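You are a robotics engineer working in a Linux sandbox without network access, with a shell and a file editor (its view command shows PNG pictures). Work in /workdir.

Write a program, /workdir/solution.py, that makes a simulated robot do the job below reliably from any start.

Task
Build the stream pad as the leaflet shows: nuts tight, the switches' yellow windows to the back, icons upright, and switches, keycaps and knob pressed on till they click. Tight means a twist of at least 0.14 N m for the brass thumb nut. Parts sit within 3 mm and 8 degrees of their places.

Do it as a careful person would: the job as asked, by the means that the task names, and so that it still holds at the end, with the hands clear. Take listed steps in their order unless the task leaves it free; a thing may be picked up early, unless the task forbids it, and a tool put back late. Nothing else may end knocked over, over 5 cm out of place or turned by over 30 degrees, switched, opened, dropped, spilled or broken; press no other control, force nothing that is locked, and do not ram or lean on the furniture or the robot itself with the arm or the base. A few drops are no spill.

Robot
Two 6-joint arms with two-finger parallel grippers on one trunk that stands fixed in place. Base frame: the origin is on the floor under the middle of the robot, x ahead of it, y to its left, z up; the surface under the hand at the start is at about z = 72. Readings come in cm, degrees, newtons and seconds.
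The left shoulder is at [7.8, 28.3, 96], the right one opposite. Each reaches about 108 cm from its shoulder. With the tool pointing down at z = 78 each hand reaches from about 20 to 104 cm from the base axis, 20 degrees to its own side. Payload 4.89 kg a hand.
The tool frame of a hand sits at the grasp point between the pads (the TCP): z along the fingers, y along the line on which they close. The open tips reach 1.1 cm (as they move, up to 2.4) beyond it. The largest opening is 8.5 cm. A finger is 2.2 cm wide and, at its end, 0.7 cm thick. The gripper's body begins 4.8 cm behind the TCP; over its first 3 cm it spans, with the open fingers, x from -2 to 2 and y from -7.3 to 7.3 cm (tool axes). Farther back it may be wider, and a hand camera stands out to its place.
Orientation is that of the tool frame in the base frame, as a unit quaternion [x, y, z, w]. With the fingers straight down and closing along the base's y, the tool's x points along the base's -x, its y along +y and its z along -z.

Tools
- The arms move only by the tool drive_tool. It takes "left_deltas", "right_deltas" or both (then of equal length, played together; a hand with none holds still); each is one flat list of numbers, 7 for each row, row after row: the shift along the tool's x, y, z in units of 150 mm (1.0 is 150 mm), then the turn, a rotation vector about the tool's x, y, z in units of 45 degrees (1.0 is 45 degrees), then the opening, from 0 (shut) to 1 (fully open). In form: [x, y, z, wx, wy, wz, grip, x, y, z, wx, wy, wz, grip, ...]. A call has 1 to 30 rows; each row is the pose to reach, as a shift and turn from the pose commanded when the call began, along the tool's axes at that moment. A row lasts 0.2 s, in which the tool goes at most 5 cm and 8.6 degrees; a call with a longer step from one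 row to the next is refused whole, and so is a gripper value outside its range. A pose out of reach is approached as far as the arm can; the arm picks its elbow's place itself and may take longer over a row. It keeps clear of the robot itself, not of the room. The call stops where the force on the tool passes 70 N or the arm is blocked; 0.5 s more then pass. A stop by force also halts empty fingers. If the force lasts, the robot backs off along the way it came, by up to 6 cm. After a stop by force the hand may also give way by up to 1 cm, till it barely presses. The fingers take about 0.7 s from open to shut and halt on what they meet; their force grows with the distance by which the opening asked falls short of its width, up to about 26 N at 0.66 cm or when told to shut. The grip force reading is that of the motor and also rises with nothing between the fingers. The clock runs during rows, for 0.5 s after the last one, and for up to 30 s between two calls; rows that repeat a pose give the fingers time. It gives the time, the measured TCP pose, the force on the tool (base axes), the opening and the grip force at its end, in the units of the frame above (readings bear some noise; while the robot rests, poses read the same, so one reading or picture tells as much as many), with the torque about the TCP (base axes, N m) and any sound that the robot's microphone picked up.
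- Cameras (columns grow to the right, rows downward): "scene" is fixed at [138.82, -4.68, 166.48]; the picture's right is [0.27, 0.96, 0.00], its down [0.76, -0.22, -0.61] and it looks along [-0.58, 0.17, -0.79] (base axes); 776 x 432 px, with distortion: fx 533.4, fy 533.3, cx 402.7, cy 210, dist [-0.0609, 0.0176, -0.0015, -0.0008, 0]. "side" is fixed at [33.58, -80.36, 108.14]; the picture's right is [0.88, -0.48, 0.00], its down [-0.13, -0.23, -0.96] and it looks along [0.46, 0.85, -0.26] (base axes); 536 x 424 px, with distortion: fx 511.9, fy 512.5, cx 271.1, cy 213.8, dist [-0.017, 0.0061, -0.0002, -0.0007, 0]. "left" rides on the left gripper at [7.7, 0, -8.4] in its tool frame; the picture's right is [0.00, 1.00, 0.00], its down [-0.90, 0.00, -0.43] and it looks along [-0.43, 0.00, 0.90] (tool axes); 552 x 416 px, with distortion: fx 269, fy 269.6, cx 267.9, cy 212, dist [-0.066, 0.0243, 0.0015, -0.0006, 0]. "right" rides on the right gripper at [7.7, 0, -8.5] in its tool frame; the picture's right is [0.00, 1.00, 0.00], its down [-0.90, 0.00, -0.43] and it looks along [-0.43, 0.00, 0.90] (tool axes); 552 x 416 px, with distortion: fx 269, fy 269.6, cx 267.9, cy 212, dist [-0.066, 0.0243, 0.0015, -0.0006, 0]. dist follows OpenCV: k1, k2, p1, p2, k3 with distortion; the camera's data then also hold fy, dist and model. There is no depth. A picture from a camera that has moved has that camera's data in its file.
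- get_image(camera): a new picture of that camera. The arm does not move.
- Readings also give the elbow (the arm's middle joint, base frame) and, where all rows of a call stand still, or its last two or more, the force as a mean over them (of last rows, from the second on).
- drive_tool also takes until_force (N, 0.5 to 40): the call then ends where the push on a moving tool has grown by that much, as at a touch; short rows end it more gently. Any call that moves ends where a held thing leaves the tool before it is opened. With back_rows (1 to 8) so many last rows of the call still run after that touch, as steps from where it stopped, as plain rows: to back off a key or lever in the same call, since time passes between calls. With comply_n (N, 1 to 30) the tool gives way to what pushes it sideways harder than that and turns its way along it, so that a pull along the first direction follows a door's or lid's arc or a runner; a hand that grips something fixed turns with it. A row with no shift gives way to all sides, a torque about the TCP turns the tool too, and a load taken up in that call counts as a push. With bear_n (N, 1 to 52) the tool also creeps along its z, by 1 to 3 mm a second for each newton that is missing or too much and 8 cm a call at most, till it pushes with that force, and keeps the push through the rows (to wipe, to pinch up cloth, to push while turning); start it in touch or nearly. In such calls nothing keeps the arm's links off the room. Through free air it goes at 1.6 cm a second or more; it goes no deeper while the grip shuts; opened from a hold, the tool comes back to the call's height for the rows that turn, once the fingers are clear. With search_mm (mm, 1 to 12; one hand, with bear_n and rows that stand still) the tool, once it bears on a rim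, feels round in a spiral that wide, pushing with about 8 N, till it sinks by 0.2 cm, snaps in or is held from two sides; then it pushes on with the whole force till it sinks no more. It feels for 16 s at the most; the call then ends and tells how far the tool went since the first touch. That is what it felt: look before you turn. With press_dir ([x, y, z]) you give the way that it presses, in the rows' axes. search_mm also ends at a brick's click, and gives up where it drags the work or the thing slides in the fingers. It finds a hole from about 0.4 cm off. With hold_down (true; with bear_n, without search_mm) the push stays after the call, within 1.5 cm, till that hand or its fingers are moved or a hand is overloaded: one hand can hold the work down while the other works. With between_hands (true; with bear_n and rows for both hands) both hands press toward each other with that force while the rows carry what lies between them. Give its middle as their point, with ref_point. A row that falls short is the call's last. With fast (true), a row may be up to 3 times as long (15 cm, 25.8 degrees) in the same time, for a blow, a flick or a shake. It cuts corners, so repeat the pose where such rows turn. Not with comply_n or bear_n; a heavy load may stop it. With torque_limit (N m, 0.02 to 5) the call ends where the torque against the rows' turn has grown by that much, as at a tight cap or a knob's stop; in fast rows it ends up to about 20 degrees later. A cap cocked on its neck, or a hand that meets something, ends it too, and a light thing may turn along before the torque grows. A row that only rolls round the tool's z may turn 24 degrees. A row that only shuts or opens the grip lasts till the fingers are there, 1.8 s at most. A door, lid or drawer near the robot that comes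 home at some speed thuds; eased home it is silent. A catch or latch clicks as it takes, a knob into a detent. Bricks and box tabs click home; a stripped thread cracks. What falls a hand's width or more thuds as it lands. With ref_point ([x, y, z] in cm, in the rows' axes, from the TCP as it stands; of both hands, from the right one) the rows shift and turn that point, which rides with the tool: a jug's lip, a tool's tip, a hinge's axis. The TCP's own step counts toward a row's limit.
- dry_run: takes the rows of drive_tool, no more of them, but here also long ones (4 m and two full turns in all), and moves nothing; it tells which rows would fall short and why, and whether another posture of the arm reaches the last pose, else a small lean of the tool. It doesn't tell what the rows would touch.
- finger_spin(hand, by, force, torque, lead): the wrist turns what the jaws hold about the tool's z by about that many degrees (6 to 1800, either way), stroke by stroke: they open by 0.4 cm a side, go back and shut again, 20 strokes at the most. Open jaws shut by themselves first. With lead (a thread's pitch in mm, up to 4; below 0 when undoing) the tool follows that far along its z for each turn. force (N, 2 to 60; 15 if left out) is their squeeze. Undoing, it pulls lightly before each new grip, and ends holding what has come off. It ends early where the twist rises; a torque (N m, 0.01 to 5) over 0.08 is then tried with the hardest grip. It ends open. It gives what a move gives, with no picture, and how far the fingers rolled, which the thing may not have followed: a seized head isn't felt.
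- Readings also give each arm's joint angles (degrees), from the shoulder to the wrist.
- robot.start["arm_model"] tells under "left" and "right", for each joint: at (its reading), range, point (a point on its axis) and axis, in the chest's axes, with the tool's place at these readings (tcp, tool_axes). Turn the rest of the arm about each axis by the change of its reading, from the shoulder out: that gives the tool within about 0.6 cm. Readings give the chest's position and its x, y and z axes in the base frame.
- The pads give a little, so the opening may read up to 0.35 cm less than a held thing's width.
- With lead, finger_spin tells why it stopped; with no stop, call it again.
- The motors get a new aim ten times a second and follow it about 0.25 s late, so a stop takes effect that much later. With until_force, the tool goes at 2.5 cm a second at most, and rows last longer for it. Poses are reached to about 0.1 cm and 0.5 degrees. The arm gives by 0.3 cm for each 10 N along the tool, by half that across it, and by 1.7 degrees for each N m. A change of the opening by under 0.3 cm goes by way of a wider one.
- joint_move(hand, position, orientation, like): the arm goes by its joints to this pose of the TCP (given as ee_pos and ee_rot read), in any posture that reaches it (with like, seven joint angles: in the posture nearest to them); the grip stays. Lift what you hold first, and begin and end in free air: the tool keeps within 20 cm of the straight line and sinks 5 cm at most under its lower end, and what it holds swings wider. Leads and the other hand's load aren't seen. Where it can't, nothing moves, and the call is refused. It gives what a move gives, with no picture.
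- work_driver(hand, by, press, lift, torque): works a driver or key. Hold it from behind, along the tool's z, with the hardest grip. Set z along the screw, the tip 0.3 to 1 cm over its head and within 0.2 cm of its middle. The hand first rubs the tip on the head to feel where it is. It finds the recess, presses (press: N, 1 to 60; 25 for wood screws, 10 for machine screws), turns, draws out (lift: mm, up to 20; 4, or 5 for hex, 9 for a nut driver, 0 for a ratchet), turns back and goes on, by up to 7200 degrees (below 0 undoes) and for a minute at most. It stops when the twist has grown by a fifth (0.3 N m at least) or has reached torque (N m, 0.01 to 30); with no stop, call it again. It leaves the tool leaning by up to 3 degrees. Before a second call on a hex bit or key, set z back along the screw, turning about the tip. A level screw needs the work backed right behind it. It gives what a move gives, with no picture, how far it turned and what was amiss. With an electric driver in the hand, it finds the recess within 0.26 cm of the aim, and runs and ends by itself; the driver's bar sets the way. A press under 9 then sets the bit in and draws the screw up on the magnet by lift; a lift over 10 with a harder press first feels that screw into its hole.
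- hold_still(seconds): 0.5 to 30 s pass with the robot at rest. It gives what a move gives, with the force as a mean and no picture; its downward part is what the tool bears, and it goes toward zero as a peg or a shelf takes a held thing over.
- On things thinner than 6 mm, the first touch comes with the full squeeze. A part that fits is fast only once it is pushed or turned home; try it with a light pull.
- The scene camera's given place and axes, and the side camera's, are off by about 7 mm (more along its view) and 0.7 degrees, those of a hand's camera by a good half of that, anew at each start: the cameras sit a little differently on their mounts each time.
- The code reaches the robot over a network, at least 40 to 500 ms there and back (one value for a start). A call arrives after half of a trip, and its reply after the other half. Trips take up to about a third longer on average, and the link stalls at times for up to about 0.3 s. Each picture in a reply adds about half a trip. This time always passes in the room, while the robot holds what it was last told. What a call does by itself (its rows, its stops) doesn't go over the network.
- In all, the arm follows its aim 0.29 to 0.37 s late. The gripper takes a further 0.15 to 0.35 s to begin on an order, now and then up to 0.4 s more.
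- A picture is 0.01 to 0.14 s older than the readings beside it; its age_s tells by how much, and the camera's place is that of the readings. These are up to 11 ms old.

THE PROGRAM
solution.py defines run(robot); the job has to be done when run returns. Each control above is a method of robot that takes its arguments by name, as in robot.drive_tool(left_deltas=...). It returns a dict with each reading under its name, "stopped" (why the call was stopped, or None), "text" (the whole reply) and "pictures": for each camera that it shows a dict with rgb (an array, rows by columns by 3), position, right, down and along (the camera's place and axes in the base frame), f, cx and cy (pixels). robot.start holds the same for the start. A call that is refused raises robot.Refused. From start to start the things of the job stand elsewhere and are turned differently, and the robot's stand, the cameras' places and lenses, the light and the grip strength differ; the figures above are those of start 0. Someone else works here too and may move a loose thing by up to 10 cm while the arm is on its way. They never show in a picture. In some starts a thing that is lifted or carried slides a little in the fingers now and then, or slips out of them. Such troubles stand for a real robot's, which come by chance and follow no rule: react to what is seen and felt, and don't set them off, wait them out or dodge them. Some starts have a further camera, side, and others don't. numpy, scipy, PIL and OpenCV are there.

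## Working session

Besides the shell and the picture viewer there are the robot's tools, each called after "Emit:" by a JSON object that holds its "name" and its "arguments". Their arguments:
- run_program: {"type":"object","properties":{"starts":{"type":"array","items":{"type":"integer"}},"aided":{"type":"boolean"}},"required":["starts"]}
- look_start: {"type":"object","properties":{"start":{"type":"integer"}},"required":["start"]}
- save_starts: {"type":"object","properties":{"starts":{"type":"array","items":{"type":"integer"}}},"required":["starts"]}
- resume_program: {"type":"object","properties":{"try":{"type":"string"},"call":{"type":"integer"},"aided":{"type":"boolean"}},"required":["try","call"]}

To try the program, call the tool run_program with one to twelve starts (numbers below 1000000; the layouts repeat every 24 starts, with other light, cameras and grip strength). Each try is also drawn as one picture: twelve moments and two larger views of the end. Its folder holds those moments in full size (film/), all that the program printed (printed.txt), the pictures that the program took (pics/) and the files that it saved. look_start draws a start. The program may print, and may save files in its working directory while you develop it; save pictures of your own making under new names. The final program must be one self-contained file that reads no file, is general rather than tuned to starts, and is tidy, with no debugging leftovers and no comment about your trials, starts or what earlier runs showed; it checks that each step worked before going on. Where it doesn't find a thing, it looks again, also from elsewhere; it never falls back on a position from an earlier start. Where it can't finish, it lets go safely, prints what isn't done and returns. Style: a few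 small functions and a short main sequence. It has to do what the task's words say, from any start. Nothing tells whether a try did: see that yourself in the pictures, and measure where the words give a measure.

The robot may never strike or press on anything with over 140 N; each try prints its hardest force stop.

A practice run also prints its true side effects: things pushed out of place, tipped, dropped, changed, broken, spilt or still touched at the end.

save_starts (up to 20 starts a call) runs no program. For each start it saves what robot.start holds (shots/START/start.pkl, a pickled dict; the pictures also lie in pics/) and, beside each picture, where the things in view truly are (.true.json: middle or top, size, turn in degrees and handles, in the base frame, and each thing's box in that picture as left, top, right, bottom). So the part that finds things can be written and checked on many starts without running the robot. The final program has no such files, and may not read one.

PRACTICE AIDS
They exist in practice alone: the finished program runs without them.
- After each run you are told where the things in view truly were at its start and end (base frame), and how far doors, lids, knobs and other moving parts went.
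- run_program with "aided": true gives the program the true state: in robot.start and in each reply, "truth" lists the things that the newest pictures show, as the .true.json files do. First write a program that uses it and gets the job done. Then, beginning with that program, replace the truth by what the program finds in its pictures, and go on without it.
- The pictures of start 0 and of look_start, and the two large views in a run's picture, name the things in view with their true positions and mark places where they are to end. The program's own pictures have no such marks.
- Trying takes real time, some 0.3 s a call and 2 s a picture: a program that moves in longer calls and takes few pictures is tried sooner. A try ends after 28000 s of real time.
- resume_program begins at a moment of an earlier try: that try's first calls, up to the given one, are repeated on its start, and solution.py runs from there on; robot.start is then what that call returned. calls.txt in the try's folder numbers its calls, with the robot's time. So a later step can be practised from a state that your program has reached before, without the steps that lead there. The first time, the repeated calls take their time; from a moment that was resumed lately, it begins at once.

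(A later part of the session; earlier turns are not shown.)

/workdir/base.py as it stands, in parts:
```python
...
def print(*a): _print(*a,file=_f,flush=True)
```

```bash
cd /workdir && python3 -c "
import ast,solution
print(callable(solution.run), len(solution.STEPS))" && grep -n -i "open(\|pickle\|truth\|_CAP\|trial\|start [0-9]\|debug\|todo" solution.py; grep -c "print(" solution.py; cp solution.py tmp/tidy_v27.py
```

```text
True 22
1
```

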